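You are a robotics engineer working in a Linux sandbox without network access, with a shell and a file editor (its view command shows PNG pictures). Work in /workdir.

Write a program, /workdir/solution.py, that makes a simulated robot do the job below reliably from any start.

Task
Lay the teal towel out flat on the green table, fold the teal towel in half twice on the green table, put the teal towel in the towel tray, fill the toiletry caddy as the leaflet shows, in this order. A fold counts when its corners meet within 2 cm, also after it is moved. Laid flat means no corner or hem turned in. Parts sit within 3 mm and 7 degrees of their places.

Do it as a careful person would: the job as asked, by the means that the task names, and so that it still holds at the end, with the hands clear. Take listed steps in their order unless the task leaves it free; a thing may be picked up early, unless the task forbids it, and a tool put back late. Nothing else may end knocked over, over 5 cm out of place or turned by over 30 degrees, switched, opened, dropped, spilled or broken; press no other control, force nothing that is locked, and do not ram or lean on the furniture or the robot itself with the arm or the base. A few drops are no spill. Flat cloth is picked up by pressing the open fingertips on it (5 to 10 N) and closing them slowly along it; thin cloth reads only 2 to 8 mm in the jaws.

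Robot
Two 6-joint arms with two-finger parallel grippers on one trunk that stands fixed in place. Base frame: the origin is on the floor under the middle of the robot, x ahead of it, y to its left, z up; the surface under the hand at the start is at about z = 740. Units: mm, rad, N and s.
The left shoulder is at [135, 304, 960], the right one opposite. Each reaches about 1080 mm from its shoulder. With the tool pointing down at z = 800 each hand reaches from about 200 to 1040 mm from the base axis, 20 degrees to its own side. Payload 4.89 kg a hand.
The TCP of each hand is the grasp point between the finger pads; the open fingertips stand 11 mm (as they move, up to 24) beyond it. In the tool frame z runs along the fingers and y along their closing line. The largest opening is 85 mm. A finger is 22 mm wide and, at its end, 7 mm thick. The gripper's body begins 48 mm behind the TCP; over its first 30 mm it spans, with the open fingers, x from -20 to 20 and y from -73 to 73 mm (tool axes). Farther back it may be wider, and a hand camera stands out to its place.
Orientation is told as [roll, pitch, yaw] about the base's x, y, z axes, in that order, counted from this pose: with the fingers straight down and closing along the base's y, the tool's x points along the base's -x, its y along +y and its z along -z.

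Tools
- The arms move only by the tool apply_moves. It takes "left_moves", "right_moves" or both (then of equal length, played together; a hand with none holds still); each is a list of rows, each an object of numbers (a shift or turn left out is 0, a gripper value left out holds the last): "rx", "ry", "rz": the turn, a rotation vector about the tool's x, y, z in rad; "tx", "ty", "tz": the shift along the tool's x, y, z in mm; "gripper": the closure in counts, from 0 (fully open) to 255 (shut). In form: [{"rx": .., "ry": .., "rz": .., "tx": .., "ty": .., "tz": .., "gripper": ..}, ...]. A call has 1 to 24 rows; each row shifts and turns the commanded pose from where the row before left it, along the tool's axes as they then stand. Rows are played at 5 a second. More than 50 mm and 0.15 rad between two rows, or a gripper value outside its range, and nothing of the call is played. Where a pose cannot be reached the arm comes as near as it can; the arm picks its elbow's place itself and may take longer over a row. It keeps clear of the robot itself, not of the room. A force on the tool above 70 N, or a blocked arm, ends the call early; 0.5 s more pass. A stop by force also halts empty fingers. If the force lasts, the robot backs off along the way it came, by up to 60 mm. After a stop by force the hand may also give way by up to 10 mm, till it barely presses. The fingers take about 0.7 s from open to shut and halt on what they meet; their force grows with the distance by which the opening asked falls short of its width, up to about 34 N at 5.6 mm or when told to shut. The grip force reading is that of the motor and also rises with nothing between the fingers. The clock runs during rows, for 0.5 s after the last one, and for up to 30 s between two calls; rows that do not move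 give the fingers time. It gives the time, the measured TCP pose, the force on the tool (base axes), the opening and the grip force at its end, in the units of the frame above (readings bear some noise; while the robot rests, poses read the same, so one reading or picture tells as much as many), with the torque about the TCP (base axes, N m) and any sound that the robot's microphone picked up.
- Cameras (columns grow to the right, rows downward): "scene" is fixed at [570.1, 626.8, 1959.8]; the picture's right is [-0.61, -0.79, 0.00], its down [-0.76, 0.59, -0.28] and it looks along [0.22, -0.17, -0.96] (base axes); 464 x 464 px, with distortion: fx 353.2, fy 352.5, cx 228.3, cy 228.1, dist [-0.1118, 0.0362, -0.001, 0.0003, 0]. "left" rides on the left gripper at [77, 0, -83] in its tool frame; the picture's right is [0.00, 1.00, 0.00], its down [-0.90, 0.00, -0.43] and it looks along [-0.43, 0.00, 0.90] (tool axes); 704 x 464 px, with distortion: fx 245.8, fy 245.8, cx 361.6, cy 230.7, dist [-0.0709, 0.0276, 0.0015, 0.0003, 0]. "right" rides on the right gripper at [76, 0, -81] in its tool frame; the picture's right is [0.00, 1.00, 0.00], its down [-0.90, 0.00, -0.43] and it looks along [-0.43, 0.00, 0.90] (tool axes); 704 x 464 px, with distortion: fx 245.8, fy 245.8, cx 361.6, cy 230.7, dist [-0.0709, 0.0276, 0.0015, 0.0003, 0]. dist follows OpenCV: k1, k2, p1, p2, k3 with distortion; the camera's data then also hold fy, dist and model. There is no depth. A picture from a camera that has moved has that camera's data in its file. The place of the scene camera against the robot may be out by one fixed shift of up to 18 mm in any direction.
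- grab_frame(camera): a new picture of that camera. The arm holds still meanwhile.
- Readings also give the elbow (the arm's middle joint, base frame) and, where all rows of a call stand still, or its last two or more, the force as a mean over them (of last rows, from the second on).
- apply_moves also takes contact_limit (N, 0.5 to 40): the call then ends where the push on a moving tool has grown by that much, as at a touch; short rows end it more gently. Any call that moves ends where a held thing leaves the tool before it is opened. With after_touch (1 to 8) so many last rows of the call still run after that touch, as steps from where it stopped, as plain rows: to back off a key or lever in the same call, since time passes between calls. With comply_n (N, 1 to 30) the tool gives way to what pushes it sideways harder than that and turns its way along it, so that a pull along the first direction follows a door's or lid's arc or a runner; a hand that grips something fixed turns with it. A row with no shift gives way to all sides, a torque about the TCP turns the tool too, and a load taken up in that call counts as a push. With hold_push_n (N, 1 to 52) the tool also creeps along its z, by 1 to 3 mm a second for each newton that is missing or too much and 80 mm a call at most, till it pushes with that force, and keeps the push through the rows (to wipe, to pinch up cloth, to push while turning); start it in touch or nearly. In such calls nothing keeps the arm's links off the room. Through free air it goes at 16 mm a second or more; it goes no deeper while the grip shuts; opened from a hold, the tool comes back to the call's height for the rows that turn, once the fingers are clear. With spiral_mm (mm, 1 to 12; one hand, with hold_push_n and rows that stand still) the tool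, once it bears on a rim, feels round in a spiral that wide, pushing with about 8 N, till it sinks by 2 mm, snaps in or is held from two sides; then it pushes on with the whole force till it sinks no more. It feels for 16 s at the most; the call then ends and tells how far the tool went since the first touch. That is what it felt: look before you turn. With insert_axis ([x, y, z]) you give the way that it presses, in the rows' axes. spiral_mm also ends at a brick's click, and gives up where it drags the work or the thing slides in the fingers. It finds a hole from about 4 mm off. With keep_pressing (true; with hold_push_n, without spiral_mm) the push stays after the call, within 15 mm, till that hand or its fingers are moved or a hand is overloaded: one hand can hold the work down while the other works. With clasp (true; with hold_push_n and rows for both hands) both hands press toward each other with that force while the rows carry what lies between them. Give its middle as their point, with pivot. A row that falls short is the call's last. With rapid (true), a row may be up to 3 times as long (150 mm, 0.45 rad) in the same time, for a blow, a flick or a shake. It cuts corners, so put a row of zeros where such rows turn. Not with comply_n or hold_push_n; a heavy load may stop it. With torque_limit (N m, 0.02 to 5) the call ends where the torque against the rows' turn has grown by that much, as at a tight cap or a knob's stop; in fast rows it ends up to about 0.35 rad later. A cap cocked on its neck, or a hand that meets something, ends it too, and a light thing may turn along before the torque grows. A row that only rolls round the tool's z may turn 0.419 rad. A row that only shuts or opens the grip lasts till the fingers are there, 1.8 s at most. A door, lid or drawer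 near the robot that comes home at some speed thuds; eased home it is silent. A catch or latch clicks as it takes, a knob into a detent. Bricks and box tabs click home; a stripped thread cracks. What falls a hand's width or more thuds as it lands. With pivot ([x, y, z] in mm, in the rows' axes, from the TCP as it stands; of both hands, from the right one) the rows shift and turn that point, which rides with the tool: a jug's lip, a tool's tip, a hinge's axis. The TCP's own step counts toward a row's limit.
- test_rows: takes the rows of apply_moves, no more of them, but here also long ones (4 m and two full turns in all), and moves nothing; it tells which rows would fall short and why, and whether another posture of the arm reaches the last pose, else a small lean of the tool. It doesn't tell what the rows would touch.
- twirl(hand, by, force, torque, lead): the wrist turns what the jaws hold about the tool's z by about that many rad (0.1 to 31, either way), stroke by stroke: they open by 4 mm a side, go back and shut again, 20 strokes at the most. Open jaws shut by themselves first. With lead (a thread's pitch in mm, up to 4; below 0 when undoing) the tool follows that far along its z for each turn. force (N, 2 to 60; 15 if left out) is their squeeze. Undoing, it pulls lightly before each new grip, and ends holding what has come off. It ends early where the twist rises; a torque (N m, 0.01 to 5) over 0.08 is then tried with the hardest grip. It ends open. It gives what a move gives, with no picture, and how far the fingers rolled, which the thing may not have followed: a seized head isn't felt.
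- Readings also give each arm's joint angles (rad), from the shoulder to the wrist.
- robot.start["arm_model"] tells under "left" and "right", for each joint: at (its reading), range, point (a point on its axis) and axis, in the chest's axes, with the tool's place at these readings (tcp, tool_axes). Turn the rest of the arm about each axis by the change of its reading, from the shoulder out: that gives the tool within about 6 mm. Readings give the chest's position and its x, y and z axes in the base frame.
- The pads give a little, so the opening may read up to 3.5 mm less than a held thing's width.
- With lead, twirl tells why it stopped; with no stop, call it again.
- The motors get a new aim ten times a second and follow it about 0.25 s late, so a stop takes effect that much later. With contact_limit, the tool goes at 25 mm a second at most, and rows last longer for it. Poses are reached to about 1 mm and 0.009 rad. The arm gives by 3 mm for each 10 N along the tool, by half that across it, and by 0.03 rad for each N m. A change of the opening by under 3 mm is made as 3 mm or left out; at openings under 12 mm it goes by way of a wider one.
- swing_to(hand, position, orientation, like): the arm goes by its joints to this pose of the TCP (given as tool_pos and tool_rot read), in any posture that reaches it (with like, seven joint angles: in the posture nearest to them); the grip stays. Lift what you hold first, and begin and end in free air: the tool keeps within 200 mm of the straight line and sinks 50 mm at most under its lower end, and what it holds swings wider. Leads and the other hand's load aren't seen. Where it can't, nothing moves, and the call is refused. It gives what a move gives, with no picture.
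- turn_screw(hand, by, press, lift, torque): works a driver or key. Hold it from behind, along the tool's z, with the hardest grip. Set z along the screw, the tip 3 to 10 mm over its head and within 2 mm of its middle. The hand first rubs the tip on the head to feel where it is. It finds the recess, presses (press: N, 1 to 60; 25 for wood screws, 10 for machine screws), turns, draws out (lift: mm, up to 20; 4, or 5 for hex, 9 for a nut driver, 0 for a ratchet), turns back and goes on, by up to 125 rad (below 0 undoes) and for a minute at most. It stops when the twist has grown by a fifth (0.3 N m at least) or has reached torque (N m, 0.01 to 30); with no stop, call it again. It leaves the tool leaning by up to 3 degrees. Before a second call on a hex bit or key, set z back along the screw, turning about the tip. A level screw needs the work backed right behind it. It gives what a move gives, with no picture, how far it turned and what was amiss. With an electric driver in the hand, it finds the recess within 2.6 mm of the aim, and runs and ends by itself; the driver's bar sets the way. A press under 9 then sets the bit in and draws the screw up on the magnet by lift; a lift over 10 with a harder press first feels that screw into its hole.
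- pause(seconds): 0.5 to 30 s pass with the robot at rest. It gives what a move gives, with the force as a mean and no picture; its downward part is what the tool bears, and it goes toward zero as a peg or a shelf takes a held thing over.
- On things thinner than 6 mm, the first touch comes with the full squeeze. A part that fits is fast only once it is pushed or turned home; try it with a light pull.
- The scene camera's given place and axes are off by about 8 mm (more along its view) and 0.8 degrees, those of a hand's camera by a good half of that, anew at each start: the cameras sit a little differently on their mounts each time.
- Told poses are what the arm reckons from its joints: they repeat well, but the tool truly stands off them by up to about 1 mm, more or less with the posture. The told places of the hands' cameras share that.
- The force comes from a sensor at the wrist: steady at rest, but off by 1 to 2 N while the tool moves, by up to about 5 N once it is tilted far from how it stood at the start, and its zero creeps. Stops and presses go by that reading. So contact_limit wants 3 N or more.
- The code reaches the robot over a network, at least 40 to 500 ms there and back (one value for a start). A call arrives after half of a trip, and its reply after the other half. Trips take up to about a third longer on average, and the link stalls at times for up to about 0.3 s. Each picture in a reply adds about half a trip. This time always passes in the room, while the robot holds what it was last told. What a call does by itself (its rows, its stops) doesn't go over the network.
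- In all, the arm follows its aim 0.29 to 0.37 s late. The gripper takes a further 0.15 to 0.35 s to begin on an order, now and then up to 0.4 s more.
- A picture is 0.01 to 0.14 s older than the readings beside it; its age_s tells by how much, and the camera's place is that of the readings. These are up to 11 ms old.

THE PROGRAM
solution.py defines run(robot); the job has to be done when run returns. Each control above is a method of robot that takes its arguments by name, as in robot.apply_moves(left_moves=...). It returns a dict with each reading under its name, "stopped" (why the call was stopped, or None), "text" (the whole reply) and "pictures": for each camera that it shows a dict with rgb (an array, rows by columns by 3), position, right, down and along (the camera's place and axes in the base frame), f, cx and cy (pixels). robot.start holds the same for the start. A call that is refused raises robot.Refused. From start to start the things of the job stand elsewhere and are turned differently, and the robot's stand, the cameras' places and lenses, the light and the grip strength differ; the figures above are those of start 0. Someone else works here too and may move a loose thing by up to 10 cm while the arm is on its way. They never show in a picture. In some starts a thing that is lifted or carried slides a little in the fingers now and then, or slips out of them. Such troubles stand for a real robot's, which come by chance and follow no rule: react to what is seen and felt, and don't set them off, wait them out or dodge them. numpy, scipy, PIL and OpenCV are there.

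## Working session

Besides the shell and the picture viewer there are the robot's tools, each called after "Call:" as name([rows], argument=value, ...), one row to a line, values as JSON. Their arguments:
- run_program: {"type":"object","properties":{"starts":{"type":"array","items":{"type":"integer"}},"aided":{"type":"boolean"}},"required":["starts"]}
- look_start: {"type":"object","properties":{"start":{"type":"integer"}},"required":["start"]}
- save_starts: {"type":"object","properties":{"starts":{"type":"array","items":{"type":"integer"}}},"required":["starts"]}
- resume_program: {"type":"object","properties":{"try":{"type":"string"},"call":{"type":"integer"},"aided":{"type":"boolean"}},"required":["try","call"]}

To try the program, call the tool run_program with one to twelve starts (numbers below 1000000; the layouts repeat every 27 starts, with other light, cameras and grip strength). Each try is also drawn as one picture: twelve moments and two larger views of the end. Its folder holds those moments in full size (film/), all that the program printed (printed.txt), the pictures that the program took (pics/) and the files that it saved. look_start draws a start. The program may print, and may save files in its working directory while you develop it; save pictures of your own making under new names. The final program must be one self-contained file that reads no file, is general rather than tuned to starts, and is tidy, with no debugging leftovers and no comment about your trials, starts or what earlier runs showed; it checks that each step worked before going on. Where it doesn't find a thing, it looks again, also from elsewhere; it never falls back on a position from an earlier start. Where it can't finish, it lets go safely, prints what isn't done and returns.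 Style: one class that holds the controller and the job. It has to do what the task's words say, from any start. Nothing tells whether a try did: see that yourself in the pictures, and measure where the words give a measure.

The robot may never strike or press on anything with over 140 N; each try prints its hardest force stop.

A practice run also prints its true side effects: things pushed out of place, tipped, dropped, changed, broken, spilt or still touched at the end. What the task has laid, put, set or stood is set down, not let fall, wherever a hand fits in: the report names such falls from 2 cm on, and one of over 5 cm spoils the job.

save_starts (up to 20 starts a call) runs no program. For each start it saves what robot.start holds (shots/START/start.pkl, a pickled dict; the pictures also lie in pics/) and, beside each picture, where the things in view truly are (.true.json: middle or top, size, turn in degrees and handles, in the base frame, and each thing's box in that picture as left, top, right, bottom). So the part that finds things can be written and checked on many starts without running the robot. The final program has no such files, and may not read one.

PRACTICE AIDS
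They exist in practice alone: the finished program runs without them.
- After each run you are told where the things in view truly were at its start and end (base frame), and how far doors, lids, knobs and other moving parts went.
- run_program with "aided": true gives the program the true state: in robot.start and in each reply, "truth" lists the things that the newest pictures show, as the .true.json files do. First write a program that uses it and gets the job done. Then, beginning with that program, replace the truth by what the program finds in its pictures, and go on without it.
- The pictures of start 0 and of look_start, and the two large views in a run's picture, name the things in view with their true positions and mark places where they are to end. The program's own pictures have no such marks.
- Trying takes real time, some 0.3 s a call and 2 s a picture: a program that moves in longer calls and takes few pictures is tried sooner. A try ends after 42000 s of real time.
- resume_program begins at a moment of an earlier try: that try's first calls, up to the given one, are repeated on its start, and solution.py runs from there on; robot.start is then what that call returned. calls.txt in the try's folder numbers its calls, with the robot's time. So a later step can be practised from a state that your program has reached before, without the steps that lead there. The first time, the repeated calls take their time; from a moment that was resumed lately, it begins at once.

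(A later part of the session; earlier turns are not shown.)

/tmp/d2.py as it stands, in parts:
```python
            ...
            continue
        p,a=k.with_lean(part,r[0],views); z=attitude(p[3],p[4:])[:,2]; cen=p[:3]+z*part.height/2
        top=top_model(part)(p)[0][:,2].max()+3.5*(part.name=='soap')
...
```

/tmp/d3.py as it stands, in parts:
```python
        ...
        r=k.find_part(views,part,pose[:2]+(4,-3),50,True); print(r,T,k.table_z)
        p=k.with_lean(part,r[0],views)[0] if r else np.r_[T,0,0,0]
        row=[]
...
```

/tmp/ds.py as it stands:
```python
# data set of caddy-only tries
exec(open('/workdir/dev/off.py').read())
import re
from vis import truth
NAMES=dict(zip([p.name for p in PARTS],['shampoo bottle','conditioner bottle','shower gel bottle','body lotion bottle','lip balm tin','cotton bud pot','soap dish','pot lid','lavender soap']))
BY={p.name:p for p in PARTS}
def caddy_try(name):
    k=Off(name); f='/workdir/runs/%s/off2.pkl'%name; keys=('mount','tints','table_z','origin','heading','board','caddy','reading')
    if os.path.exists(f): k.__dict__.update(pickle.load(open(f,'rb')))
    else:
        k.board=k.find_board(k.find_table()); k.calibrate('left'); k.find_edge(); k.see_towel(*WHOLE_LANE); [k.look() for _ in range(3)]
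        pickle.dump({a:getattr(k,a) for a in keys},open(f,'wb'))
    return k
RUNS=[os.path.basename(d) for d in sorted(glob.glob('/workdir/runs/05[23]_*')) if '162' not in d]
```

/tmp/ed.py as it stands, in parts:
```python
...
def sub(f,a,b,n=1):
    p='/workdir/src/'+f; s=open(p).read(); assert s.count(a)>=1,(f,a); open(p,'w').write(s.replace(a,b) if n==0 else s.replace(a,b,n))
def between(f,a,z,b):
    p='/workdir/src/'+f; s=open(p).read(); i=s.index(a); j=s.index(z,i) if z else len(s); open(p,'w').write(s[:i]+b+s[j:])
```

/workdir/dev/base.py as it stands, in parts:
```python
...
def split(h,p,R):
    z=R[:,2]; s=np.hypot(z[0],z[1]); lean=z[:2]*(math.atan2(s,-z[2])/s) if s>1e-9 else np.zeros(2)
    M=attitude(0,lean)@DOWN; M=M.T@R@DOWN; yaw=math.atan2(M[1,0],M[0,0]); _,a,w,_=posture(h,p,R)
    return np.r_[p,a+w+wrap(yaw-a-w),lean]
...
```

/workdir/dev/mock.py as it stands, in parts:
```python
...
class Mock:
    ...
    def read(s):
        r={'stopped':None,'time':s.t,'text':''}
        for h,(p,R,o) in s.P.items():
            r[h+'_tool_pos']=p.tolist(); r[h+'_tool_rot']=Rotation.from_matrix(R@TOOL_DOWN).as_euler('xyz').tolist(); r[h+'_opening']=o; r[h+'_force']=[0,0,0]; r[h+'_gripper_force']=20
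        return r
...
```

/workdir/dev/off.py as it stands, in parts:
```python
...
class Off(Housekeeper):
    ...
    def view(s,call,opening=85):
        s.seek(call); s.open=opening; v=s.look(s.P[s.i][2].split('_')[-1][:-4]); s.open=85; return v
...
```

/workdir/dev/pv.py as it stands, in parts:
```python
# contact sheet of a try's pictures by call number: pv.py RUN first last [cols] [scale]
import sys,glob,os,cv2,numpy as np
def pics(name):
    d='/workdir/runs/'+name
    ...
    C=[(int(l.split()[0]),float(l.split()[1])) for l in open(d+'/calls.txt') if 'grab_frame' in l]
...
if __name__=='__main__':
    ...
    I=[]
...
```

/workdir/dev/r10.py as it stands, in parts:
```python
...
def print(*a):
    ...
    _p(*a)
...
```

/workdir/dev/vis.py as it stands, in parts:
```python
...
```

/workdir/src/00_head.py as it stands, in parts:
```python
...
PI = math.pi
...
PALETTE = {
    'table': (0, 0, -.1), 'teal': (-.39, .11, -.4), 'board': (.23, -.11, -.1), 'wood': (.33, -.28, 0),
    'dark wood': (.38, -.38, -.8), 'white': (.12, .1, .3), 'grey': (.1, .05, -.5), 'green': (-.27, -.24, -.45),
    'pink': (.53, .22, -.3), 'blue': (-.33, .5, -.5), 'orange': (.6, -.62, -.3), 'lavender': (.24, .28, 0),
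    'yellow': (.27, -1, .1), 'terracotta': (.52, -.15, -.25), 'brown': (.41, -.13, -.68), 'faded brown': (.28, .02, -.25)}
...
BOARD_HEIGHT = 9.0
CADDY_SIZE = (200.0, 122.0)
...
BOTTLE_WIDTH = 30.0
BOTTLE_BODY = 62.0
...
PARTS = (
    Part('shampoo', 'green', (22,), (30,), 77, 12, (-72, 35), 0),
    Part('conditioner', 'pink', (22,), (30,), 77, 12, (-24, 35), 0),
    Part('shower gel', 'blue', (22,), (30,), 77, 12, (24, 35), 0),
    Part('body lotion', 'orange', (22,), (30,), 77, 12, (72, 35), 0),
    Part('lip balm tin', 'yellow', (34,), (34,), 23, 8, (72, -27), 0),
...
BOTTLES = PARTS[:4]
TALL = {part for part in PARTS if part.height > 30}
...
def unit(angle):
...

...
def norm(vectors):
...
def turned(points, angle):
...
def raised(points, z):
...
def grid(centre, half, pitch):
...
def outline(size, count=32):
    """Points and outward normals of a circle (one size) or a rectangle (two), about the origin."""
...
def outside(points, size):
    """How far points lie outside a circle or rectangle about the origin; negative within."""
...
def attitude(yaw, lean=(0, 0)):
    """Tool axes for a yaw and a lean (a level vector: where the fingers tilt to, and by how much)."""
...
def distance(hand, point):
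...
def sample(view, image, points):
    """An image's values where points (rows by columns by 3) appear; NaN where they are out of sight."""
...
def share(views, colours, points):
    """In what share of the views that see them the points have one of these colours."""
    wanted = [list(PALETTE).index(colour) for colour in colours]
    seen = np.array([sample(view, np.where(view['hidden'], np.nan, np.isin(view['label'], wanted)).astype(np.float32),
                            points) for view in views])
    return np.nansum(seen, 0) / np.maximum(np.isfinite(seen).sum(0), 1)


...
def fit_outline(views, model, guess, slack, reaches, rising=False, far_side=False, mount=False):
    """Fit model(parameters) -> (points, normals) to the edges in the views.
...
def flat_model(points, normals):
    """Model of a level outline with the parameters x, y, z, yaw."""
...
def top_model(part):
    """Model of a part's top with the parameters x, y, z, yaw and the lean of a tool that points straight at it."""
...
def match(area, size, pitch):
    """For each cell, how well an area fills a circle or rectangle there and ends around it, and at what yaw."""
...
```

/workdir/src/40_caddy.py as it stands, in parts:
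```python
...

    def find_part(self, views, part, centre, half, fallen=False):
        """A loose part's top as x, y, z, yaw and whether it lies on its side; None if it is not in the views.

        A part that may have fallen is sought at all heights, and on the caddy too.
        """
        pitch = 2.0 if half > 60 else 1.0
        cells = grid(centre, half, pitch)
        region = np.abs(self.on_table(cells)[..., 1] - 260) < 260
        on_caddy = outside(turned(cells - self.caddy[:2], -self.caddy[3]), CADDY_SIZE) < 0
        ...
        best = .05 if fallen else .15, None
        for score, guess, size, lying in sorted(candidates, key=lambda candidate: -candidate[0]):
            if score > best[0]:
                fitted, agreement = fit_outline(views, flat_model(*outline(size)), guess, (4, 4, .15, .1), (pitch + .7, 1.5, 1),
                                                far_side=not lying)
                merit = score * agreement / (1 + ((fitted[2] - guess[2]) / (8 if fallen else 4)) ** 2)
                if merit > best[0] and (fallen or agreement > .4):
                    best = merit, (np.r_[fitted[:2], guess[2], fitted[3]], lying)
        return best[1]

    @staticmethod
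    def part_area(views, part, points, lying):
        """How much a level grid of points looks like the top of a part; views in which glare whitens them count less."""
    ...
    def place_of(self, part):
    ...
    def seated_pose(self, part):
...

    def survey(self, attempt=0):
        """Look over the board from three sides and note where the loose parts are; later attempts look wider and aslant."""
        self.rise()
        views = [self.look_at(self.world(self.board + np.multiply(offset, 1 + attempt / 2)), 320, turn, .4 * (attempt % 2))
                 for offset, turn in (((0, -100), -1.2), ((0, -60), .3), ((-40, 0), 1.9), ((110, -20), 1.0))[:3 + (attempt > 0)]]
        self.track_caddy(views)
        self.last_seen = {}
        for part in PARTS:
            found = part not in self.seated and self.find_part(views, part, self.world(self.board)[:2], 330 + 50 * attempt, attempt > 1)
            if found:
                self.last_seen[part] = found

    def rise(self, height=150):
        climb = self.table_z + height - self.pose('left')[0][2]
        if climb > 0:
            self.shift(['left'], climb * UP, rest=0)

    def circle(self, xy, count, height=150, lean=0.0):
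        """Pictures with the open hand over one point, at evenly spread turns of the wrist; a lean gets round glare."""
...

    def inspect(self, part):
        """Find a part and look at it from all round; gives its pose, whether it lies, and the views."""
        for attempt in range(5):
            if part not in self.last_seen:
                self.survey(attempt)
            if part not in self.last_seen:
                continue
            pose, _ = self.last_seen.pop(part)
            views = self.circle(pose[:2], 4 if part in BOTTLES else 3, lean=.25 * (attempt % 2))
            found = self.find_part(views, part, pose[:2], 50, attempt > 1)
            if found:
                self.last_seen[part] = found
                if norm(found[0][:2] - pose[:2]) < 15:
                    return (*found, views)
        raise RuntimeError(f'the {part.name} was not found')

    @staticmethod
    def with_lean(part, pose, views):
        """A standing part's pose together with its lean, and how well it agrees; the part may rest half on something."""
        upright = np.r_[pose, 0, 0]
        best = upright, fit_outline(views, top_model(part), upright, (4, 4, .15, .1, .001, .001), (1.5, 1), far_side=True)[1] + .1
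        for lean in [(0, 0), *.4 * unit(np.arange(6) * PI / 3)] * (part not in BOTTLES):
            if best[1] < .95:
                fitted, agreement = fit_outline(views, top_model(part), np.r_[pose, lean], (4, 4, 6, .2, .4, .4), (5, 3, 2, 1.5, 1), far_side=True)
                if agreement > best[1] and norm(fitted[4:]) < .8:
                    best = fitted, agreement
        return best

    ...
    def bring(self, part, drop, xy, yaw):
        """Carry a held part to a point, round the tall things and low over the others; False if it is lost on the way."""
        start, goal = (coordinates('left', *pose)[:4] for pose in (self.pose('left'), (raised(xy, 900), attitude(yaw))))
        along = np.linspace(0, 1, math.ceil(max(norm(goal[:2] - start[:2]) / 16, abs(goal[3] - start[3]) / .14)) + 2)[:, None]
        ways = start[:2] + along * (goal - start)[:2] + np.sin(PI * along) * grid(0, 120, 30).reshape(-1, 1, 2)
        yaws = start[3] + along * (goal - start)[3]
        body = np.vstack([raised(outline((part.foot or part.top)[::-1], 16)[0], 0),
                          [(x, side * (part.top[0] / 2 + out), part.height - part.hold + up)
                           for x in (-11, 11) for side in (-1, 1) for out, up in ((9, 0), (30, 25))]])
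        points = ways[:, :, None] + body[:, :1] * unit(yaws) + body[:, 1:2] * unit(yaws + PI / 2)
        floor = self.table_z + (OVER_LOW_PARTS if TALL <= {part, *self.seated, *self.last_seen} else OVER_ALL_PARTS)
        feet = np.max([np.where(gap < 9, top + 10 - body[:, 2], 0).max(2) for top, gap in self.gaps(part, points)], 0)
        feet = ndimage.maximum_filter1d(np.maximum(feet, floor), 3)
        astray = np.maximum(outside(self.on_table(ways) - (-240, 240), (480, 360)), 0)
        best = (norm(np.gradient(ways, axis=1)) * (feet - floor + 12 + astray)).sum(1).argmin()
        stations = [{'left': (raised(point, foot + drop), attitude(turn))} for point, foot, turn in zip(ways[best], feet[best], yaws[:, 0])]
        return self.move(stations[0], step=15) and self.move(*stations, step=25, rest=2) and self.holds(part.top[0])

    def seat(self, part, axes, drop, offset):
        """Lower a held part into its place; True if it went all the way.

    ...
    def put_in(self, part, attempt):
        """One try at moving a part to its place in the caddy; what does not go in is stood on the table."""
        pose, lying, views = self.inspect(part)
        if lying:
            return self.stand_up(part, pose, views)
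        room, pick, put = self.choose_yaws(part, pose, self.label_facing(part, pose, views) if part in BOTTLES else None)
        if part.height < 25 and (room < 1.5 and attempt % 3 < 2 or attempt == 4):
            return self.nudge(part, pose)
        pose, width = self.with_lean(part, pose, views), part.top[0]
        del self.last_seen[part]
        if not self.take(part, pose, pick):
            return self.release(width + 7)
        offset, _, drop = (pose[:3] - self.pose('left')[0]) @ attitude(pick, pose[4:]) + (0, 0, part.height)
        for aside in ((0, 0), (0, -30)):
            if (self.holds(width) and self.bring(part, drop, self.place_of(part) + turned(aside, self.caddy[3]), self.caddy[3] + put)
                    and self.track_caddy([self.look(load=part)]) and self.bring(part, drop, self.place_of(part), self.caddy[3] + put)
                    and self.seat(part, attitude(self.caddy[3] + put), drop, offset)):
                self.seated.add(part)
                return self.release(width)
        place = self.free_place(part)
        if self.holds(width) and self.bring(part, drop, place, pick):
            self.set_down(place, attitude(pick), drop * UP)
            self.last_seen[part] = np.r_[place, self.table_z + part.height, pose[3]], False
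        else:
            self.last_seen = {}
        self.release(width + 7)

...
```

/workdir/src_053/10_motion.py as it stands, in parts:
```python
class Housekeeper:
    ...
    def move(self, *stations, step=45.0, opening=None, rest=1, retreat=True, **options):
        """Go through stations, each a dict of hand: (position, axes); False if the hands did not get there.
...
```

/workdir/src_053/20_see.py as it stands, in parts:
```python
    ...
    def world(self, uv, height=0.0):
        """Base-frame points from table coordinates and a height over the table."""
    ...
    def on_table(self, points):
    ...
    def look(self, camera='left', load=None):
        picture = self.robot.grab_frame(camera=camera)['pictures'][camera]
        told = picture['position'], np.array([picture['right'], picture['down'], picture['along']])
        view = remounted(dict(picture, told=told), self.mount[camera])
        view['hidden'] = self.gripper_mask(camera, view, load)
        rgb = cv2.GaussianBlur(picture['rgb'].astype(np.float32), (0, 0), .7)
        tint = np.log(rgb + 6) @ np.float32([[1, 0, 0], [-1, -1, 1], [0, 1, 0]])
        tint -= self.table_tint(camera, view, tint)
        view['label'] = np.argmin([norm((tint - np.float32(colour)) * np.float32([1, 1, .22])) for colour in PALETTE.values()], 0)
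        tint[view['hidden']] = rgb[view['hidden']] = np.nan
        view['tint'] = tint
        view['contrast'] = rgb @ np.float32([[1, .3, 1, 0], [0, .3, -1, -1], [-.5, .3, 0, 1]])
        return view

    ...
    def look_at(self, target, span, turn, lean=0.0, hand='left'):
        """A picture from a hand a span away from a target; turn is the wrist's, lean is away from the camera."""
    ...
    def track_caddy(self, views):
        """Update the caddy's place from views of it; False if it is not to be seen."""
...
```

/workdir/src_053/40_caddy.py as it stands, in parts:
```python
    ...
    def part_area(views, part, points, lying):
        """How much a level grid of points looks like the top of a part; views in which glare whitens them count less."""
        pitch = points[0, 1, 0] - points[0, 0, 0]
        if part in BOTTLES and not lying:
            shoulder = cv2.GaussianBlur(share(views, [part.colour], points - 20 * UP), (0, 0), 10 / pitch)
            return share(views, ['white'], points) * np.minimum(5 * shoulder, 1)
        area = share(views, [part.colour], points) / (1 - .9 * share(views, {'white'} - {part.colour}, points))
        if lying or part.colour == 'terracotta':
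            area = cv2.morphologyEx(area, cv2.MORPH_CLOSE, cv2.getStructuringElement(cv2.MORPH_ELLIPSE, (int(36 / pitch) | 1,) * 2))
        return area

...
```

```bash
cd /workdir; grep -n "share(\|PALETTE\|'label'" src/*.py | cut -c1-200; cat > /tmp/d6.py <<'E'
exec(open('/tmp/ds.py').read())
out=[]
for name in RUNS:
    k=caddy_try(name); L=open('/workdir/runs/%s/log.txt'%name).read().split('\n'); seen=set(); drops=0; o={}
    for l in L:
        drops+="RESULT drop" in l
        m=re.match(r'#(\d+) t\d+ inspect (.*?) \[(.*?)\] (lying)?.*array\(\[(.*?)\]\), (\S+), (\d+)',l)
        if not m or m.group(4): continue
        part=BY[m.group(2)]; c=int(m.group(1))
        if part in seen or part.name not in ('conditioner','body lotion','soap dish','pot lid'): continue
        seen.add(part)
        pose=np.array(m.group(3).split(),float)
        v=k.view([p[0] for p in k.P if p[0]<=c+drops][-1])
        o[part.name]=(sample(v,v['tint'],raised(grid(pose[:2]+(12*(part.name=='pot lid'),0),3,1),pose[2])).mean((0,1))*100).round()
    print(name,*[o.get(n) for n in ('conditioner','body lotion','soap dish','pot lid')])
E
python3 /tmp/d6.py
```

```text
src/00_head.py:30:PALETTE = {
src/00_head.py:231:def share(views, colours, points):
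src/00_head.py:233:    wanted = [list(PALETTE).index(colour) for colour in colours]
src/00_head.py:234:    seen = np.array([sample(view, np.where(view['hidden'], np.nan, np.isin(view['label'], wanted)).astype(np.float32),
src/20_see.py:19:        view['label'] = np.argmin([norm((tint - np.float32(colour)) * np.float32([1, 1, .22])) for colour in PALETTE.values()], 0)
src/20_see.py:84:        wooden = share([view], ('board', 'wood', 'dark wood', 'orange'), self.world(cells, 10)) > .5
src/30_towel.py:19:            top = largest(ndimage.binary_opening(share(views, ('table', 'teal'), self.world(MAP)) > .5, iterations=2))
src/30_towel.py:38:            bare, teal = (share(views, colours, self.world(MAP, layers * LAYER - 2)) for colours in (('table', 'grey'), ('teal',)))
src/30_towel.py:39:            other = share(views, set(PALETTE) - {'table', 'grey', 'teal'}, self.world(MAP))
src/30_towel.py:49:        shape = trace(share(views, ['teal'], self.world(MAP, layers * LAYER - 2)) > .55)
src/30_towel.py:296:        covered = share([self.look()], ['teal'], self.world(points, 10)).mean(0) > .5
src/30_towel.py:406:        shape = trace(share(self.overview(right + (95, -255), 300, 40), ['teal'], self.world(MAP, 3)) > .55)
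src/30_towel.py:551:        colours = set(PALETTE) - {'table', 'grey'}
src/30_towel.py:554:            low, high = (share(views, colours, self.world(MAP, height)) > .5 for height in (0, TRAY_HEIGHT))
src/40_caddy.py:42:            shoulder = cv2.GaussianBlur(share(views, [part.colour], points - 20 * UP), (0, 0), 10 / pitch)
src/40_caddy.py:43:            return share(views, ['white'], points) * np.minimum(5 * shoulder, 1)
src/40_caddy.py:44:        area = share(views, [colour for colour in PALETTE if part.colour in colour], points)
src/40_caddy.py:45:        area /= (1 - .9 * share(views, {'white'} - {part.colour}, points))
src/40_caddy.py:89:            if part in TALL and share(views, PALETTE, body).mean() > .8 and share(views, [part.colour], body).mean() < .03:
src/40_caddy.py:284:        cap = pose[3] + PI * np.argmax([share(views, ['white'], raised(end, pose[2] + 5)).mean() for end in ends])
052_start116 [20.  1.  9.] [19.  1.  9.] [20.  1.  9.] [ 38. -11. -50.]
052_start117 [12.  7.  9.] [12.  7.  9.] [12.  7.  9.] [ 37. -10. -53.]
052_start137 [16.  4. 16.] [15.  4. 17.] [15.  4. 17.] [ 37. -10. -48.]
052_start140 [13.  9. 37.] [13.  9. 42.] [12.  9. 34.] [ 39. -10. -47.]
052_start147 [10. 12.  9.] [11. 11. 11.] [10. 10.  4.] [ 36.  -9. -46.]
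052_start148 [12.  7. 17.] [13.  5. 25.] [13.  5. 20.] [ 38. -12. -42.]
052_start150 [ 9.  8. 28.] [10.  8. 27.] [11.  8. 26.] [ 37. -11. -46.]
052_start155 [13. 14. 22.] [13. 14. 22.] [13. 14. 22.] [ 44. -19. -63.]
052_start157 [12.  8. 17.] [12.  8. 30.] [11.  8. 26.] [ 38. -10. -58.]
052_start158 [11. 10. 27.] [11.  9. 25.] [ 9. 13. 33.] [ 38. -11. -42.]
052_start161 [10. 10. 16.] [19.  3. 27.] [13.  6. 24.] [ 37. -10. -61.]
052_start30 [16.  5. 13.] [16.  5. 13.] [16.  5. 13.] [ 37.  -9. -47.]
053_start163 [15.  8.  8.] [15.  8.  8.] [15.  8.  9.] [ 36. -12. -58.]
053_start164 [11. 11. 36.] [14.  9. 40.] [12.  9. 40.] [ 38.  -9. -36.]
053_start166 [10.  9. 15.] [10. 10. 22.] [10. 11. 22.] [ 39. -11. -51.]
053_start168 [12. 12. 30.] [13. 11. 32.] [13. 11. 32.] [ 44. -20. -47.]
053_start169 [13.  7. 24.] [13.  7. 22.] [12.  7. 22.] [ 40. -14. -57.]
053_start171 [12. 11. 45.] [12. 11. 45.] [12. 12. 42.] [ 39. -11. -37.]
053_start172 [18.  5. 18.] [16.  6. 17.] [18.  5. 18.] None
053_start174 [12.  8. 34.] [12.  8. 34.] [12.  9. 17.] [ 36.  -7. -26.]
053_start177 [12.  9. -2.] [12.  9. 14.] [11. 10. 18.] [ 38.  -9. -63.]
053_start180 [13.  7. 17.] [14.  7. 24.] [13.  7. 14.] [ 39. -12. -77.]
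053_start184 [10. 10. 22.] [10. 10. 24.] [10. 10. 29.] [ 39. -16. -52.]
```

```bash
cd /workdir; python3 - <<'E'
exec(open('/tmp/ed.py').read())
sub('20_see.py',"        tint[view['hidden']] = rgb","        view['label'][rgb.min(-1) > 245] = list(PALETTE).index('white')\n        tint[view['hidden']] = rgb")
sub('00_head.py','''the points have one of these colours."""
    wanted = [list(PALETTE).index(colour) for colour in colours]''','''the points have one of these colours, in any of its shades."""
    wanted = [index for index, name in enumerate(PALETTE) if name.split()[-1] in colours]''')
sub('20_see.py',"('board', 'wood', 'dark wood', 'orange')","('board', 'wood', 'orange')")
sub('40_caddy.py','''        area = share(views, [colour for colour in PALETTE if part.colour in colour], points)
        area /= (1 - .9 * share(views, {'white'} - {part.colour}, points))
''','''        area = share(views, [part.colour], points) / (1 - .9 * share(views, {'white'} - {part.colour}, points))
''')
between('40_caddy.py','''        """A standing part's pose together with its lean''','''    @staticmethod
    def label_facing''','''        """A standing part's pose together with its lean; it may rest half on something."""
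        upright = np.r_[pose, 0, 0]
        best = upright, max(fit_outline(views, top_model(part), upright, (4, 4, .15, .1, .001, .001), (1.5, 1), far_side=True)[1], .65)
        for lean in [(0, 0), *.4 * unit(np.arange(6) * PI / 3)] * (part not in BOTTLES):
            fitted, agreement = fit_outline(views, top_model(part), np.r_[pose, lean], (4, 4, 5, .15, .4, .4), (3, 3, 2, 1.5, 1), far_side=True)
            if agreement > best[1] + .02 and .15 < norm(fitted[4:]) < .8 and abs(fitted[2] - pose[2]) > 2.5:
                best = fitted, agreement
        return best[0]

''')
E
sed -i 's/p,a=k.with_lean(part,r\[0\],views)/p,a=k.with_lean(part,r[0],views),1/' /tmp/d2.py; sed -i 's/k.with_lean(part,r\[0\],views)\[0\]/k.with_lean(part,r[0],views)/' /tmp/d3.py
for m in first fallen; do (python3 /tmp/d2.py $m 0 > /tmp/o0.txt 2>&1 &  python3 /tmp/d2.py $m 1 > /tmp/o1.txt 2>&1; wait); cat /tmp/o0.txt /tmp/o1.txt; echo; done
```

```text
052_start158 229 lip balm tin [-0.2  0.6 -3.1] tilt 24 true 27 a 1.00 t 0.8

053_start163 362 cotton bud pot [-2.4 -0.8 -1. ] tilt 0 true 0 a 1.00 t 0.9
053_start166 93 shampoo lying (array([634.9, 278.2, 763.6,   2.3]), True) [633.4 279.8 763.6   2.3]
053_start172 298 shampoo lying (array([961.6, -72.5, 764. ,   1.5]), True) [965.5 -73.7 755.    1.5]
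053_start172 708 soap dish [  0.1  -1.5 -10. ] tilt 0 true 14 a 1.00 t 1.1
053_start172 857 soap [1.  0.2 3.8] tilt 15 true 14 a 1.00 t 1.0
053_start172 900 soap [ 1.1 -0.1  3.8] tilt 15 true 14 a 1.00 t 1.0
053_start172 944 soap [ 0.8 -0.2  6.6] tilt 22 true 14 a 1.00 t 1.0
053_start184 366 lip balm tin [ 0.6  1.4 -2.9] tilt 31 true 34 a 1.00 t 0.9
053_start164 385 soap dish [-1.  -0.5  0.1] tilt 21 true 21 a 1.00 t 1.0
053_start164 405 soap dish [-0.8 -0.7  0.2] tilt 21 true 21 a 1.00 t 1.0
053_start164 425 soap dish [-0.8 -0.7  0.1] tilt 21 true 21 a 1.00 t 1.0
053_start164 445 soap dish [-0.7 -0.8 -0.2] tilt 21 true 21 a 1.00 t 1.0
053_start164 465 soap dish [-0.5 -0.7 -0.3] tilt 17 true 16 a 1.00 t 0.9
053_start168 354 body lotion lying (array([ 679.1, -305.2,  754.3,    2.6]), True) [ 678.1 -305.2  763.3    2.6]
053_start168 439 body lotion lying (array([ 677.5, -305.1,  763.3,    2.6]), True) [ 675.2 -308.3  763.3    2.4]
053_start168 592 soap dish [-0.8  0.8 -4.7] tilt 0 true 7 a 1.00 t 1.0
053_start174 405 cotton bud pot [ 1.3  0.8 -2.1] tilt 21 true 26 a 1.00 t 1.0
053_start174 444 cotton bud pot [  3.2   2.9 -12.6] tilt 0 true 26 a 1.00 t 1.0
053_start174 483 cotton bud pot [ 1.3  0.9 -2.1] tilt 20 true 26 a 1.00 t 1.2
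053_start174 520 cotton bud pot [ 1.   3.9 -1.9] tilt 17 true 26 a 1.00 t 1.1
053_start174 559 cotton bud pot [ 0.8  0.7 -1.4] tilt 22 true 26 a 1.00 t 0.9
```

```bash
cd /workdir; grep -n "" runs/053_start163/log.txt | tail -22; python3 - <<'E'
import sys; sys.path.insert(0,'/workdir/dev')
from pv import pics
print([p[0] for p in pics('053_start163') if 500<p[0]])
E
```

```text
122:#513 t1012   caddy True 0.58 [-1.2  0.1  0.   0.2]
123: RESULT drop soap t1012
124:    #514 the held thing left the tool | 
125:#523 t1029   caddy True 0.65 [ 0.4 -1.1  0.  -0.1]
126:#532 t1048   caddy True 0.50 [-1.   0.8  0.   0.4]
127:#540 t1063   caddy True 0.62 [ 2.  -0.6 -0.  -0.5]
128:#548 t1082   caddy True 0.44 [-1.7  1.2  0.   0.5]
129:#556 t1100   caddy True 0.52 [ 1.8 -1.7 -0.  -0.5]
130:FAILED soap the soap was not found #556 [-339.  293.] [772.0, 791.0] 0
131:#564 t1117   caddy True 0.50 [ 0.1  1.6 -0.   0.2]
132:RESULT misplaced [] t1117
133:caddy [656.0, -51.0, 759.0] -134.0 0
134:  shampoo         [1.2 0.9] [759.0, 836.0] yaw -2.0 tilt 0
135:  conditioner     [1.3 0.1] [759.0, 836.0] yaw -3.0 tilt 0
136:  shower gel      [ 0.7 -0.1] [759.0, 836.0] yaw -1.0 tilt 0
137:  body lotion     [ 1.5 -0.2] [759.0, 836.0] yaw -2.0 tilt 0
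138:  lip balm tin    [-0.3  0.3] [759.0, 782.0] yaw -70.0 tilt 0
139:  cotton bud pot  [0.4 0.6] [759.0, 809.0] yaw -68.0 tilt 0
140:  soap dish       [0.1 1.2] [759.0, 779.0] yaw 0.0 tilt 0
141:  pot lid         [0.4 0.6] [802.0, 819.0] yaw -1.0 tilt 0
142:  soap            [0.1 1.2] [772.0, 791.0] yaw 2.0 tilt 0
143:RESULT off 1.5 yaw 3 tilt 0
[508, 510, 512, 516, 521, 528, 530, 532, 535, 537, 539, 541, 543, 545, 547, 549, 551, 553, 555, 557, 559, 561, 563, 565, 567, 569, 571, 573]
```

```bash
cd /workdir; cat > /tmp/d7.py <<'E'
exec(open('/tmp/ds.py').read())
import time,inspect as I
src=open('/workdir/src/40_caddy.py').read(); src=src[src.index('    def find_part'):src.index('    @staticmethod\n    def part_area')]
src=src.replace('return best[1]','return best').replace('fallen=False','fallen=False,no=(0,0)').replace('< 260\n','< 260\n        region&=norm(cells-no)>45\n')
exec('class K:\n'+src)
for name in [r for r in RUNS if r.startswith('053')][int(sys.argv[1])::2]:
    k=caddy_try(name); L=open('/workdir/runs/%s/log.txt'%name).read().split('\n'); cur=None; drops=0; pend=None; sur=None
    for l in L:
        m=re.match(r'#(\d+) .*  caddy True \S+ \[(.*?)\]',l)
        if m:
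            k.caddy=k.caddy+np.array(m.group(2).split(),float)/[1,1,1,57.3]
            if pend and not sur: sur=int(m.group(1))+drops
        if "RESULT drop" in l: drops+=1; pend=cur; sur=None
        if 'seat True' in l: k.seated.add(cur)
        T=None
        m=re.match(r'#(\d+) t\d+ inspect (.*?) \[(.*?)\] (lying)?.*array\(\[(.*?)\]\), (\S+), (\d+)',l)
        if m: cur=BY[m.group(2)]; T=np.array(m.group(3).split(),float)[:3]-np.array(m.group(5).split(','),float); tilt=m.group(7)
        m=re.match(r'FAILED .* \[(.*?)\] \[.*, (.*?)\] (\d+)',l)
        if m: T=np.r_[k.world(np.array(m.group(1).split(),float))[:2],float(m.group(2))]; tilt=m.group(3)+' F'
        if T is not None and pend and sur:
            views=[k.view(c) for c in [p[0] for p in k.P if p[0]<=sur][-3:]]; t=time.time()
            a,r=K.find_part(k,views,pend,k.world(k.board)[:2],330,True); t=time.time()-t
            j,jr=K.find_part(k,views,pend,k.world(k.board)[:2],330,True,T[:2])
            if r is None or norm(r[0][:2]-T[:2])>8 or a<.3 or j>.08 or 'F' in tilt: print(name[-3:],sur,'%-15s'%pend.name,'merit %.2f'%a,r and r[0][:3]-T,tilt,'| junk %.2f'%j,jr and k.on_table(jr[0]),'t %.0f'%t)
            pend=None
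E
(python3 /tmp/d7.py 0 > /tmp/o0.txt 2>&1 &  python3 /tmp/d7.py 1 > /tmp/o1.txt 2>&1; wait); cat /tmp/o0.txt /tmp/o1.txt
```

```text
163 59 shampoo         merit 0.84 [-0.8 -1.1 -1. ] 0 | junk 0.10 [-313.5  394.5] t 1
163 353 cotton bud pot  merit 0.05 None 0 | junk 0.05 None t 0
163 413 soap dish       merit 0.89 [-0.7 -2.  -1. ] 0 | junk 0.27 [-276.7  344. ] t 2
163 483 pot lid         merit 0.90 [-1.6  0.3 -1. ] 0 | junk 0.30 [-414.6  290.9] t 1
163 532 soap            merit 0.76 [ 0.5 -0.2 -5. ] 0 F | junk 0.06 [-204.2  517.1] t 2
166 56 shampoo         merit 0.42 [  2.6  -8.  -11.4] 90 | junk 0.11 [-243.1  252.5] t 1
166 336 lip balm tin    merit 0.28 [ 0.8 -0.6 -0.4] 0 | junk 0.05 None t 1
166 387 cotton bud pot  merit 0.14 [43.7 -0.7  9.6] 0 | junk 0.11 [-304.9  329.4] t 0
166 453 soap dish       merit 0.91 [ 0.5  0.3 -0.4] 0 | junk 0.10 [-326.2  392.6] t 2
166 536 pot lid         merit 0.28 [-0.7  0.7 -0.4] 0 F | junk 0.22 [-311.7  344.9] t 1
166 592 soap            merit 0.73 [ 1.1 -0.3 -4.4] 0 F | junk 0.05 None t 2
169 190 shower gel      merit 0.79 [-0.6  0.3 -0.1] 0 | junk 0.10 [-368.9  408.2] t 1
169 266 body lotion     merit 0.72 [-0.1  0.8 -0.1] 0 | junk 0.13 [-428.   408.1] t 1
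169 466 soap dish       merit 0.93 [-0.4 -0.2 -0.1] 0 | junk 0.12 [-287.6  353.4] t 2
169 512 pot lid         merit 0.80 [-0.4  0.  -0.1] 0 | junk 0.25 [-358.4  293.2] t 1
169 561 soap            merit 0.45 [  2.3  -0.7 -13.1] 20 F | junk 0.05 None t 2
172 54 shampoo         merit 0.16 [-14.9   8.   -7. ] 90 | junk 0.15 [-145.4  463.7] t 2
172 331 conditioner     merit 0.88 [-0.4 -0.7 -0. ] 0 | junk 0.11 [-227.6  395.2] t 1
172 525 lip balm tin    merit 0.07 [243.4 -28.6  40. ] 0 F | junk 0.07 [-183.   477.2] t 1
172 597 cotton bud pot  merit 0.20 [ -1.5   0.2 -29. ] 0 | junk 0.14 [-249.8  329.2] t 0
172 676 soap dish       merit 0.72 [  1.    0.7 -10. ] 14 | junk 0.28 [-177.5  521.7] t 2
172 834 soap            merit 0.28 [ -2.8  -9.9 -14.5] 14 | junk 0.05 [-242.7  275.1] t 2
177 59 shampoo         merit 0.92 [-0.6 -0.  -0.8] 0 | junk 0.13 [-214.8  429.1] t 1
177 137 conditioner     merit 0.84 [-0.9  0.6 -0.8] 0 | junk 0.11 [-273.4  424.8] t 1
177 381 cotton bud pot  merit 0.40 [-2.3  0.7 -0.8] 0 | junk 0.08 [-302.9  354.6] t 0
177 446 soap dish       merit 0.93 [-0.4  0.5 -0.8] 0 | junk 0.13 [-231.1  519.7] t 2
177 496 pot lid         merit 0.92 [-0.7  0.  -0.8] 0 | junk 0.35 [-315.8  309.7] t 1
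177 555 soap            merit 0.65 [10.6  7.6 -7.3] 0 F | junk 0.15 [-158.   501.5] t 2
184 204 shower gel      merit 0.47 [ -1.6   3.7 -21.1] 90 | junk 0.12 [-227.7  288.3] t 1
184 469 cotton bud pot  merit 0.27 [-25.9 -10.    1.9] 73 F | junk 0.10 [-302.8  289.3] t 0
184 546 soap dish       merit 0.92 [ 0.6  1.1 -0.1] 180 | junk 0.16 [-193.3  322.2] t 2
184 594 pot lid         merit 0.36 [  9.8  -1.2 -28.1] 90 F | junk 0.13 [-270.3  376.9] t 1
184 669 soap            merit 0.47 [  1.1   2.2 -21.6] 158 F | junk 0.05 None t 2
164 159 shower gel      merit 0.62 [  6.6  -4.8 -21.6] 90 | junk 0.07 [-325.2  244.4] t 1
164 337 cotton bud pot  merit 0.26 [-2.3 -2.6 -0.6] 0 | junk 0.05 None t 0
164 386 soap dish       merit 0.65 [-6.   1.7 -6.6] 21 | junk 0.11 [-173.  503.] t 2
164 515 pot lid         merit 0.79 [-0.8 -2.1 -0.6] 0 | junk 0.66 [-395.1  359.7] t 1
164 591 soap            merit 0.70 [-0.8 -0.8 -4.1] 0 | junk 0.19 [-449.6  419.8] t 2
168 60 shampoo         merit 0.54 [ 13.5  -0.8 -21.7] 90 | junk 0.10 [-239.5  389.7] t 1
168 239 shower gel      merit 0.05 None 90 F | junk 0.05 None t 1
168 299 body lotion     merit 0.32 [-12.2  12.4 -17.7] 90 | junk 0.19 [-524.  425.] t 1
168 524 cotton bud pot  merit 0.28 [-0.6  2.2 -9.7] 0 | junk 0.12 [-314.8  326. ] t 0
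168 658 pot lid         merit 0.83 [-0.1  0.5 -0.7] 0 | junk 0.30 [-334.   303.7] t 1
168 707 soap            merit 0.60 [-0.8 -1.7 -4.7] 0 F | junk 0.05 None t 2
171 56 shampoo         merit 0.81 [-0.1  0.2 -0.3] 0 | junk 0.08 [-97.3 233. ] t 1
171 438 soap dish       merit 0.77 [-0.1  0.5 -0.3] 0 | junk 0.21 [-259.3  348.6] t 2
171 487 pot lid         merit 0.72 [-0.3 -0.6 -0.3] 0 | junk 0.49 [-349.   332.8] t 1
171 542 soap            merit 0.80 [ 0.   0.6 -3.8] 0 | junk 0.14 [-215.9  522.6] t 2
174 321 lip balm tin    merit 0.90 [ 0.8  0.3 -0.6] 0 | junk 0.20 [-171.9  224.3] t 1
174 388 cotton bud pot  merit 0.40 [  2.7   3.6 -12.6] 26 | junk 0.10 [-326.8  261.5] t 0
174 623 soap dish       merit 0.95 [ 0.   0.3 -0.6] 0 | junk 0.12 [-307.1  316.3] t 2
174 673 pot lid         merit 0.38 [162.8 -32.9  -5.6] 19 F | junk 0.38 [-276.4  380.6] t 1
174 747 soap            merit 0.88 [-0.4 -0.8 -4.1] 0 | junk 0.15 [-187.5  523.5] t 2
180 388 cotton bud pot  merit 0.22 [-0.3 -1.7 -0.8] 0 | junk 0.08 [-317.2  331.8] t 0
180 440 soap dish       merit 0.95 [-0.2 -0.1 -0.8] 0 | junk 0.09 [-404.7  224.6] t 2
180 521 pot lid         merit 0.62 [-0.6  0.5 -0.8] 0 F | junk 0.16 [-317.1  355.7] t 1
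```

```bash
cd /workdir; cat > /tmp/d8.py <<'E'
exec(open('/tmp/ds.py').read())
import time,inspect as I
src=open('/workdir/src/40_caddy.py').read(); src=src[src.index('    def find_part'):src.index('    @staticmethod\n    def part_area')]
src=src.replace('return best[1]','return best').replace('fallen=False','fallen=False,no=(0,0)').replace('< 260\n','< 260\n        region&=norm(cells-no)>45\n')
exec('class K:\n'+src)
for name in [r for r in RUNS if r.startswith('053')][int(sys.argv[1])::2]:
    k=caddy_try(name); L=open('/workdir/runs/%s/log.txt'%name).read().split('\n'); cur=None; drops=0; F=[]; done=set()
    for l in L:
        m=re.match(r'#(\d+) .*  caddy True \S+ \[(.*?)\]',l)
        if m: k.caddy=k.caddy+np.array(m.group(2).split(),float)/[1,1,1,57.3]
        if "RESULT drop" in l: drops+=1
        if 'seat True' in l: k.seated.add(cur)
        m=re.match(r'#(\d+) t\d+ inspect (.*?) \[(.*?)\] (lying)?.*array\(\[(.*?)\]\), (\S+), (\d+)',l)
        if m:
            cur=BY[m.group(2)]; T=np.array(m.group(3).split(),float)[:3]; c=int(m.group(1))
            if cur.name in ('pot lid','cotton bud pot','soap dish') and norm(T[:2]-k.caddy[:2])<130 and cur not in done:
                done.add(cur)
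                views=[k.view(c) for c in [p[0] for p in k.P if p[0]<=c+drops][-3:]]
                a,r=K.find_part(k,views,cur,k.caddy[:2],200,True); j,jr=K.find_part(k,views,cur,k.caddy[:2],200,True,T[:2])
                print('   near',name[-3:],c,cur.name,'merit %.2f junk %.2f'%(a,j),jr and np.r_[turned(jr[0][:2]-k.caddy[:2],-k.caddy[3]),jr[0][2]-k.table_z-cur.height])
        m=re.match(r'FAILED (.*?) (the|attempts).* \[(.*?)\] \[.*, (.*?)\] (\d+)',l)
        if m: F.append((BY[m.group(1)],np.r_[k.world(np.array(m.group(3).split(),float))[:2],float(m.group(4))],m.group(5)))
    views=[k.view(c) for c in [p[0] for p in k.P][-4:]]
    for pend,T,tilt in F:
        a,r=K.find_part(k,views,pend,k.caddy[:2],200,True)
        j,jr=K.find_part(k,views,pend,k.caddy[:2],200,True,T[:2])
        print(name[-3:],'%-15s'%pend.name,'merit %.2f'%a,r and r[0][:3]-T,tilt,'| junk %.2f'%j,jr and np.r_[turned(jr[0][:2]-k.caddy[:2],-k.caddy[3]),jr[0][2]-k.table_z-pend.height])
E
(python3 /tmp/d8.py 0 > /tmp/o0.txt 2>&1 &  python3 /tmp/d8.py 1 > /tmp/o1.txt 2>&1; wait); cat /tmp/o0.txt /tmp/o1.txt
```

```text
   near 163 362 cotton bud pot merit 0.23 junk 0.05 None
   near 163 434 soap dish merit 0.86 junk 0.29 [-124.6   39.4    0. ]
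163 soap            merit 0.54 [-0.1  0.2 -5. ] 0 | junk 0.05 None
   near 166 404 cotton bud pot merit 0.62 junk 0.05 None
   near 166 475 soap dish merit 0.75 junk 0.17 [112.7  86.7   0. ]
166 pot lid         merit 0.24 [-0.4  0.  -0.4] 0 | junk 0.17 [-22.   31.4  29. ]
166 soap            merit 0.76 [ 0.   0.8 -4.4] 0 | junk 0.05 None
   near 169 465 soap dish merit 0.89 junk 0.17 [ 39.2 124.8   0. ]
169 soap            merit 0.42 [  1.7   0.8 -15.6] 20 | junk 0.05 None
   near 172 622 cotton bud pot merit 0.31 junk 0.07 [-19.2  11.7  29. ]
   near 172 708 soap dish merit 0.48 junk 0.12 [123.8 116.1   0. ]
172 shampoo         merit 0.14 [-44.8  -6.   46. ] 90 | junk 0.13 [-95.6 174.5   0. ]
172 lip balm tin    merit 0.73 [ 2.6  4.3 -0. ] 0 | junk 0.05 None
172 soap dish       merit 0.17 [  5.2  -0.1 -10. ] 14 | junk 0.08 [-92.8 167.7  59. ]
172 pot lid         merit 0.84 [ 0.9 -2.9 -0. ] 0 | junk 0.20 [ 13.1 -39.9  29. ]
   near 177 398 cotton bud pot merit 0.61 junk 0.05 None
177 soap            merit 0.63 [ 0.6  0.3 -4.8] 0 | junk 0.05 None
184 cotton bud pot  merit 0.08 [-6.5  1.8  1.9] 73 | junk 0.05 None
184 pot lid         merit 0.17 [ -2.9  -2.3 -28.1] 90 | junk 0.08 [-44.1  44.5  29. ]
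184 soap            merit 0.26 [  0.7   0.8 -11.6] 158 | junk 0.05 None
   near 168 592 soap dish merit 0.63 junk 0.05 None
168 shower gel      merit 0.05 None 90 | junk 0.05 None
168 body lotion     merit 0.11 [-15.3 222.2  11.3] 90 | junk 0.11 [ 58.1 -24.4 -33. ]
168 soap            merit 0.43 [ 1.3  0.4 -7.2] 0 | junk 0.05 None
   near 171 390 cotton bud pot merit 0.57 junk 0.05 None
   near 171 494 pot lid merit 0.57 junk 0.13 [ 11.3 -30.2  49. ]
   near 174 405 cotton bud pot merit 0.17 junk 0.05 [-12.5   4.2  29. ]
174 pot lid         merit 0.28 [ -0.8  -0.1 -15.6] 19 | junk 0.23 [-17.   39.3  29. ]
   near 180 456 soap dish merit 0.86 junk 0.18 [47.1 94.5  0. ]
180 pot lid         merit 0.73 [-0.7  0.3 -0.8] 0 | junk 0.12 [50.9 35.2 29. ]
```

```bash
cd /workdir; python3 - <<'E'
exec(open('/tmp/ed.py').read())
f='40_caddy.py'
between(f,'    def find_part(','    @staticmethod\n    def part_area','''    def resting_heights(self, part, cells, anywhere):
        """The heights that a part may rest at, each with how likely that is in each cell."""
        on_caddy = outside(turned(cells - self.caddy[:2], -self.caddy[3]), CADDY_SIZE) < 0
        heights = [(self.table_z, ~on_caddy), (self.table_z + BOARD_HEIGHT, ~on_caddy)]
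        if anywhere:
            heights += [(self.caddy[2], on_caddy), (self.seated_pose(part)[2] - part.height, norm(cells - self.place_of(part)) < 4)]
            heights += [(self.caddy[2] + rise, .5) for rise in range(-10, 0 if part in TALL else 50, 10)]
        return heights

    def find_part(self, views, part, centre, half, anywhere=False, least=.15):
        """A loose part's top as x, y, z, yaw and whether it lies on its side; None if nothing has the least merit.

        It is sought on the table and the board, or anywhere that it may have fallen.
        """
        pitch = 2.0 if half > 60 else 1.0
        cells = grid(centre, half, pitch)
        filled_to = np.where(np.abs(self.on_table(cells)[..., 1] - 260) < 260, 0, np.inf)
        for other in sorted(self.seated, key=PARTS.index):
            filled_to[norm(cells - self.place_of(other)) < other.top[-1] / 2 + 12] = self.seated_pose(other)[2] + 5
        shapes = [(part.height, part.top, False)] + [(BOTTLE_WIDTH / 2, (BOTTLE_BODY, BOTTLE_WIDTH), True)] * (part in BOTTLES)
        candidates = []
        for (foot, likelihood), (height, size, lying) in itertools.product(self.resting_heights(part, cells, anywhere), shapes):
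            score, yaws = match(self.part_area(views, part, raised(cells, foot + height), lying), size, pitch)
            score *= likelihood * (foot + height > filled_to)
            for _ in range(2):
                cell = np.unravel_index(score.argmax(), score.shape)
                candidates.append((score[cell], np.r_[cells[cell], foot + height, yaws[cell]], size, lying))
                score[norm(cells - cells[cell]) < 25] = 0
        best = least, None
        for score, guess, size, lying in sorted(candidates, key=lambda candidate: -candidate[0]):
            if score > best[0]:
                fitted, agreement = fit_outline(views, flat_model(*outline(size)), guess, (4, 4, .15, .1), (pitch + .7, 1.5, 1),
                                                far_side=not lying)
                merit = score * agreement / (1 + ((fitted[2] - guess[2]) / (8 if anywhere else 4)) ** 2)
                if merit > best[0] and (anywhere or agreement > .4):
                    best = merit, (np.r_[fitted[:2], guess[2], fitted[3]], lying)
        return best[1]

''')
between(f,'    def survey(','    def rise(','''    def survey(self, attempt=0):
        """Look over the board from three sides and note where the loose parts are; later attempts look wider and aslant."""
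        self.rise()
        views = [self.look_at(self.world(self.board + np.multiply(offset, 1 + attempt / 2)), 320, turn, .4 * (attempt % 2))
                 for offset, turn in (((0, -100), -1.2), ((0, -60), .3), ((-40, 0), 1.9), ((110, -20), 1.0))[:3 + (attempt > 0)]]
        self.track_caddy(views)
        found = {part: self.find_part(views, part, self.world(self.board)[:2], 330) for part in PARTS if part not in self.seated}
        self.last_seen = {part: found[part] for part in found if found[part]}
        return views

''')
between(f,'    def inspect(','    @staticmethod\n    def with_lean','''    def inspect(self, part):
        """Find a part and look at it from all round; gives its pose, whether it lies, and the views."""
        found, lost = self.last_seen.pop(part, None), False
        for attempt, least in enumerate((.15, .15, .15, .15, .07, .07, .07)):
            if not found and attempt % 3 == 1:
                found, lost = self.find_part(self.circle(self.caddy[:2], 4, 190), part, self.caddy[:2], 200, True, least), True
            if not found:
                found, lost = self.find_part(self.survey(attempt % 5), part, self.world(self.board)[:2], 330 + 40 * attempt, True, least), True
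            if found:
                expected = found[0][:2]
                views = self.circle(expected, 4 if part in BOTTLES else 3, lean=.25 * (attempt % 2))
                found = self.find_part(views, part, expected, 50, lost, least)
                if found and norm(found[0][:2] - expected) < 15:
                    self.last_seen[part] = found
                    return (*found, views)
        raise RuntimeError(f'the {part.name} was not found')

''')
sub(f,'''    @staticmethod
    def with_lean(part, pose, views):''','''    def with_lean(self, part, pose, views):''')
sub(f,'''            if agreement > best[1] + .02 and .15 < norm(fitted[4:]) < .8 and abs(fitted[2] - pose[2]) > 2.5:
''','''            propped = abs(fitted[2] - pose[2]) > 2.5 or len(part.top) == 2 and self.is_perched(part, pose)
            if propped and agreement > best[1] + .02 and .15 < norm(fitted[4:]) < .8:
''')
sub(f,'''    def with_lean(''','''    def is_perched(self, part, pose):
        """Whether a part rests on something higher than the board."""
        return pose[2] - part.height > self.table_z + BOARD_HEIGHT + 5

    def with_lean(''')
sub(f,"if part.height < 25 and (room < 1.5 and attempt % 3 < 2 or attempt == 4):","if part not in TALL and not self.is_perched(part, pose) and (room < 1.5 and attempt % 3 < 2 or attempt == 4):")
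between(f,"        along = np.linspace(0, 1, math.ceil(max(norm(goal","        yaws = start[3]",'''        along = np.linspace(0, 1, 40)[:, None]
        ways = start[:2] + along * (goal - start)[:2] + np.sin(PI * along) * grid(0, 210, 30).reshape(-1, 1, 2)
''')
between(f,"        feet = ndimage.maximum_filter1d(np.maximum(feet, floor), 3)","        return self.move(stations[0]",'''        feet = ndimage.maximum_filter1d(np.maximum(feet, floor), 3)
        astray = np.maximum(outside(self.on_table(ways) - (-240, 240), (480, 360)), 5 * (distance('left', ways) - 890)).clip(0)
        steps = norm(np.gradient(ways, axis=1))
        best = (steps * (feet - floor + 12 + astray)).sum(1).argmin()
        progress = np.maximum(steps[best] / 16, abs(goal[3] - start[3]) / len(along) / .13).cumsum() // 1
        needed = (np.diff(progress[:-1], prepend=-1, append=-1) != 0) | (np.gradient(feet[best]) != 0)
        stations = [{'left': (raised(ways[best, index], feet[best, index] + drop), attitude(yaws[index, 0]))} for index in np.flatnonzero(needed)]
''')
E
cat /tmp/b1.py; cat /tmp/m3.py; cat dev/mock2.py
```

```text
exec(open('/tmp/k.py').read())
NAMES=dict(zip([p.name for p in PARTS],['shampoo bottle','conditioner bottle','shower gel bottle','body lotion bottle','lip balm tin','cotton bud pot','soap dish','pot lid','lavender soap']))
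import time
IM=[]
for n in (0,2,9,12,15,22):
    T=things(n); k=KS(n); c=T['toiletry caddy']; k.caddy=np.r_[c['centre'][:2],769,math.radians(c['yaw'])]
    k.last_seen={p:(np.r_[T[m]['centre'][:2],T[m]['foot_top_z'][1],math.radians(T[m]['yaw'])],False) for p,m in zip(PARTS,NAMES.values())}
    im=np.full((500,500,3),255,np.uint8); px=lambda p:(k.on_table(p)+(600,20)).round().astype(np.int32)
    cv2.polylines(im,[px(k.caddy[:2]+turned(np.array([(-1,-1),(1,-1),(1,1),(-1,1)])*CADDY_SIZE/2,k.caddy[3]))],True,(0,0,0))
    for p,(at,_) in k.last_seen.items(): cv2.circle(im,px(at).tolist(),int((p.foot or p.top)[0]/2),(0,0,0) if p in TALL else (180,180,180))
    k.holds=lambda w:True; out=[]
    for i,p in enumerate(PARTS):
        pose=k.last_seen[p][0]; room,pick,put=k.choose_yaws(p,pose,pose[3]-PI/2 if p in BOTTLES else None); del k.last_seen[p]
        k.reading={'left_tool_pos':pose[:3]+(0,0,24-p.hold),'left_tool_rot':[0,0,pick]}; S=[]; k.move=lambda *s,**o:S.append(s) or True
        t=time.time(); k.bring(p,0,k.place_of(p),k.caddy[3]+put); t=time.time()-t; P=np.array([s['left'][0] for s in S[1]]); k.seated.add(p)
        col=[(0,160,0),(200,0,255),(255,0,0),(0,140,255),(0,200,200),(40,80,200),(120,120,120),(0,0,100),(255,100,180)][i]
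        cv2.polylines(im,[px(P)],False,col)
        for q in P: cv2.circle(im,px(q).tolist(),int(1+(q[2]-781)/12),col,-1)
        out.append('%d/%d/%d'%(len(P),P[:,2].mean()-740,P[:,2].max()-740))
    print(n,*out,'%.2f'%t); IM.append(im)
cv2.imwrite('/tmp/a.png',np.vstack([np.hstack(IM[:3]),np.hstack(IM[3:])]))
src=open('/workdir/dev/mock2.py').read().replace("Spy(Mock())","Spy(Dropper(Mock()))").replace("k.holds=","k.rng=np.random.default_rng(1); k.holds=")
exec(src)
exec(open('/workdir/dev/mock.py').read().split('def rect')[0])
for i in map(int,sys.argv[1:]):
    T=truth(i); K=k=getattr(S,'X',DevT)(Spy(Mock())); k.robot.truth=T; k.heading=PI/4; k.origin=np.array(T['green table']['top'][:2])-421*unit(-PI/4)
    c=T['toiletry caddy']; k.caddy=np.r_[c['centre'][:2],769,math.radians(c['yaw'])]; k.board=k.on_table(np.array(T['toiletries board'].get('top',T['toiletries board'].get('centre'))))
    seen={p:(np.r_[T[n]['centre'][:2],T[n]['foot_top_z'][1],math.radians(T[n]['yaw'])],False) for p,n in zip(PARTS,NAMES.values())}
    k.look=lambda c='left',load=None:{'position':k.pose(c)[0]+k.pose(c)[1]@(77,0,-83),'tint':None}
    S.share=lambda v,c,p:np.ones(p.shape[:2])
    S.fit_outline=lambda v,m,g,*a,**kw:(np.array(g,float),.6); S.LASTFIT[0]=(np.zeros(6),1)
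    k.find_part=lambda v,p,*a:seen[p]; k.label_facing=lambda p,pose,v:k.caddy[3]-PI/2 if p in k.seated else pose[3]-PI/2
    k.holds=lambda w:True
    k.survey(1); k.survey(2); k.survey(3); k.circle(seen[PARTS[8]][0][:2],3,lean=.25)
    k.do_caddy(); print(i,'time',int(k.robot.time))
```

```bash
cd /workdir; sed -i 's/np.maximum(feet, floor), 3)/np.maximum(feet, floor), 7)/' src/40_caddy.py; python3 /tmp/b1.py
```

```text
0 11/41/41 14/41/41 11/41/41 15/41/41 16/41/41 10/41/41 11/41/41 17/52/79 18/45/53 0.09
2 25/41/41 37/41/41 23/41/41 17/41/41 32/41/41 20/45/52 30/56/79 28/51/79 33/55/89 0.08
9 18/41/41 25/41/42 13/41/41 26/41/41 13/41/41 15/41/41 22/41/41 23/50/79 28/44/53 0.09
12 25/41/41 21/41/41 25/41/41 18/41/41 31/41/41 27/41/41 27/41/41 32/50/79 29/43/53 0.09
15 15/41/41 16/41/41 21/41/41 16/41/41 16/41/41 12/41/41 13/41/41 19/53/79 21/44/53 0.08
22 28/41/41 14/41/41 28/41/41 32/41/41 33/41/41 29/41/41 28/41/41 30/49/79 31/43/53 0.08
```

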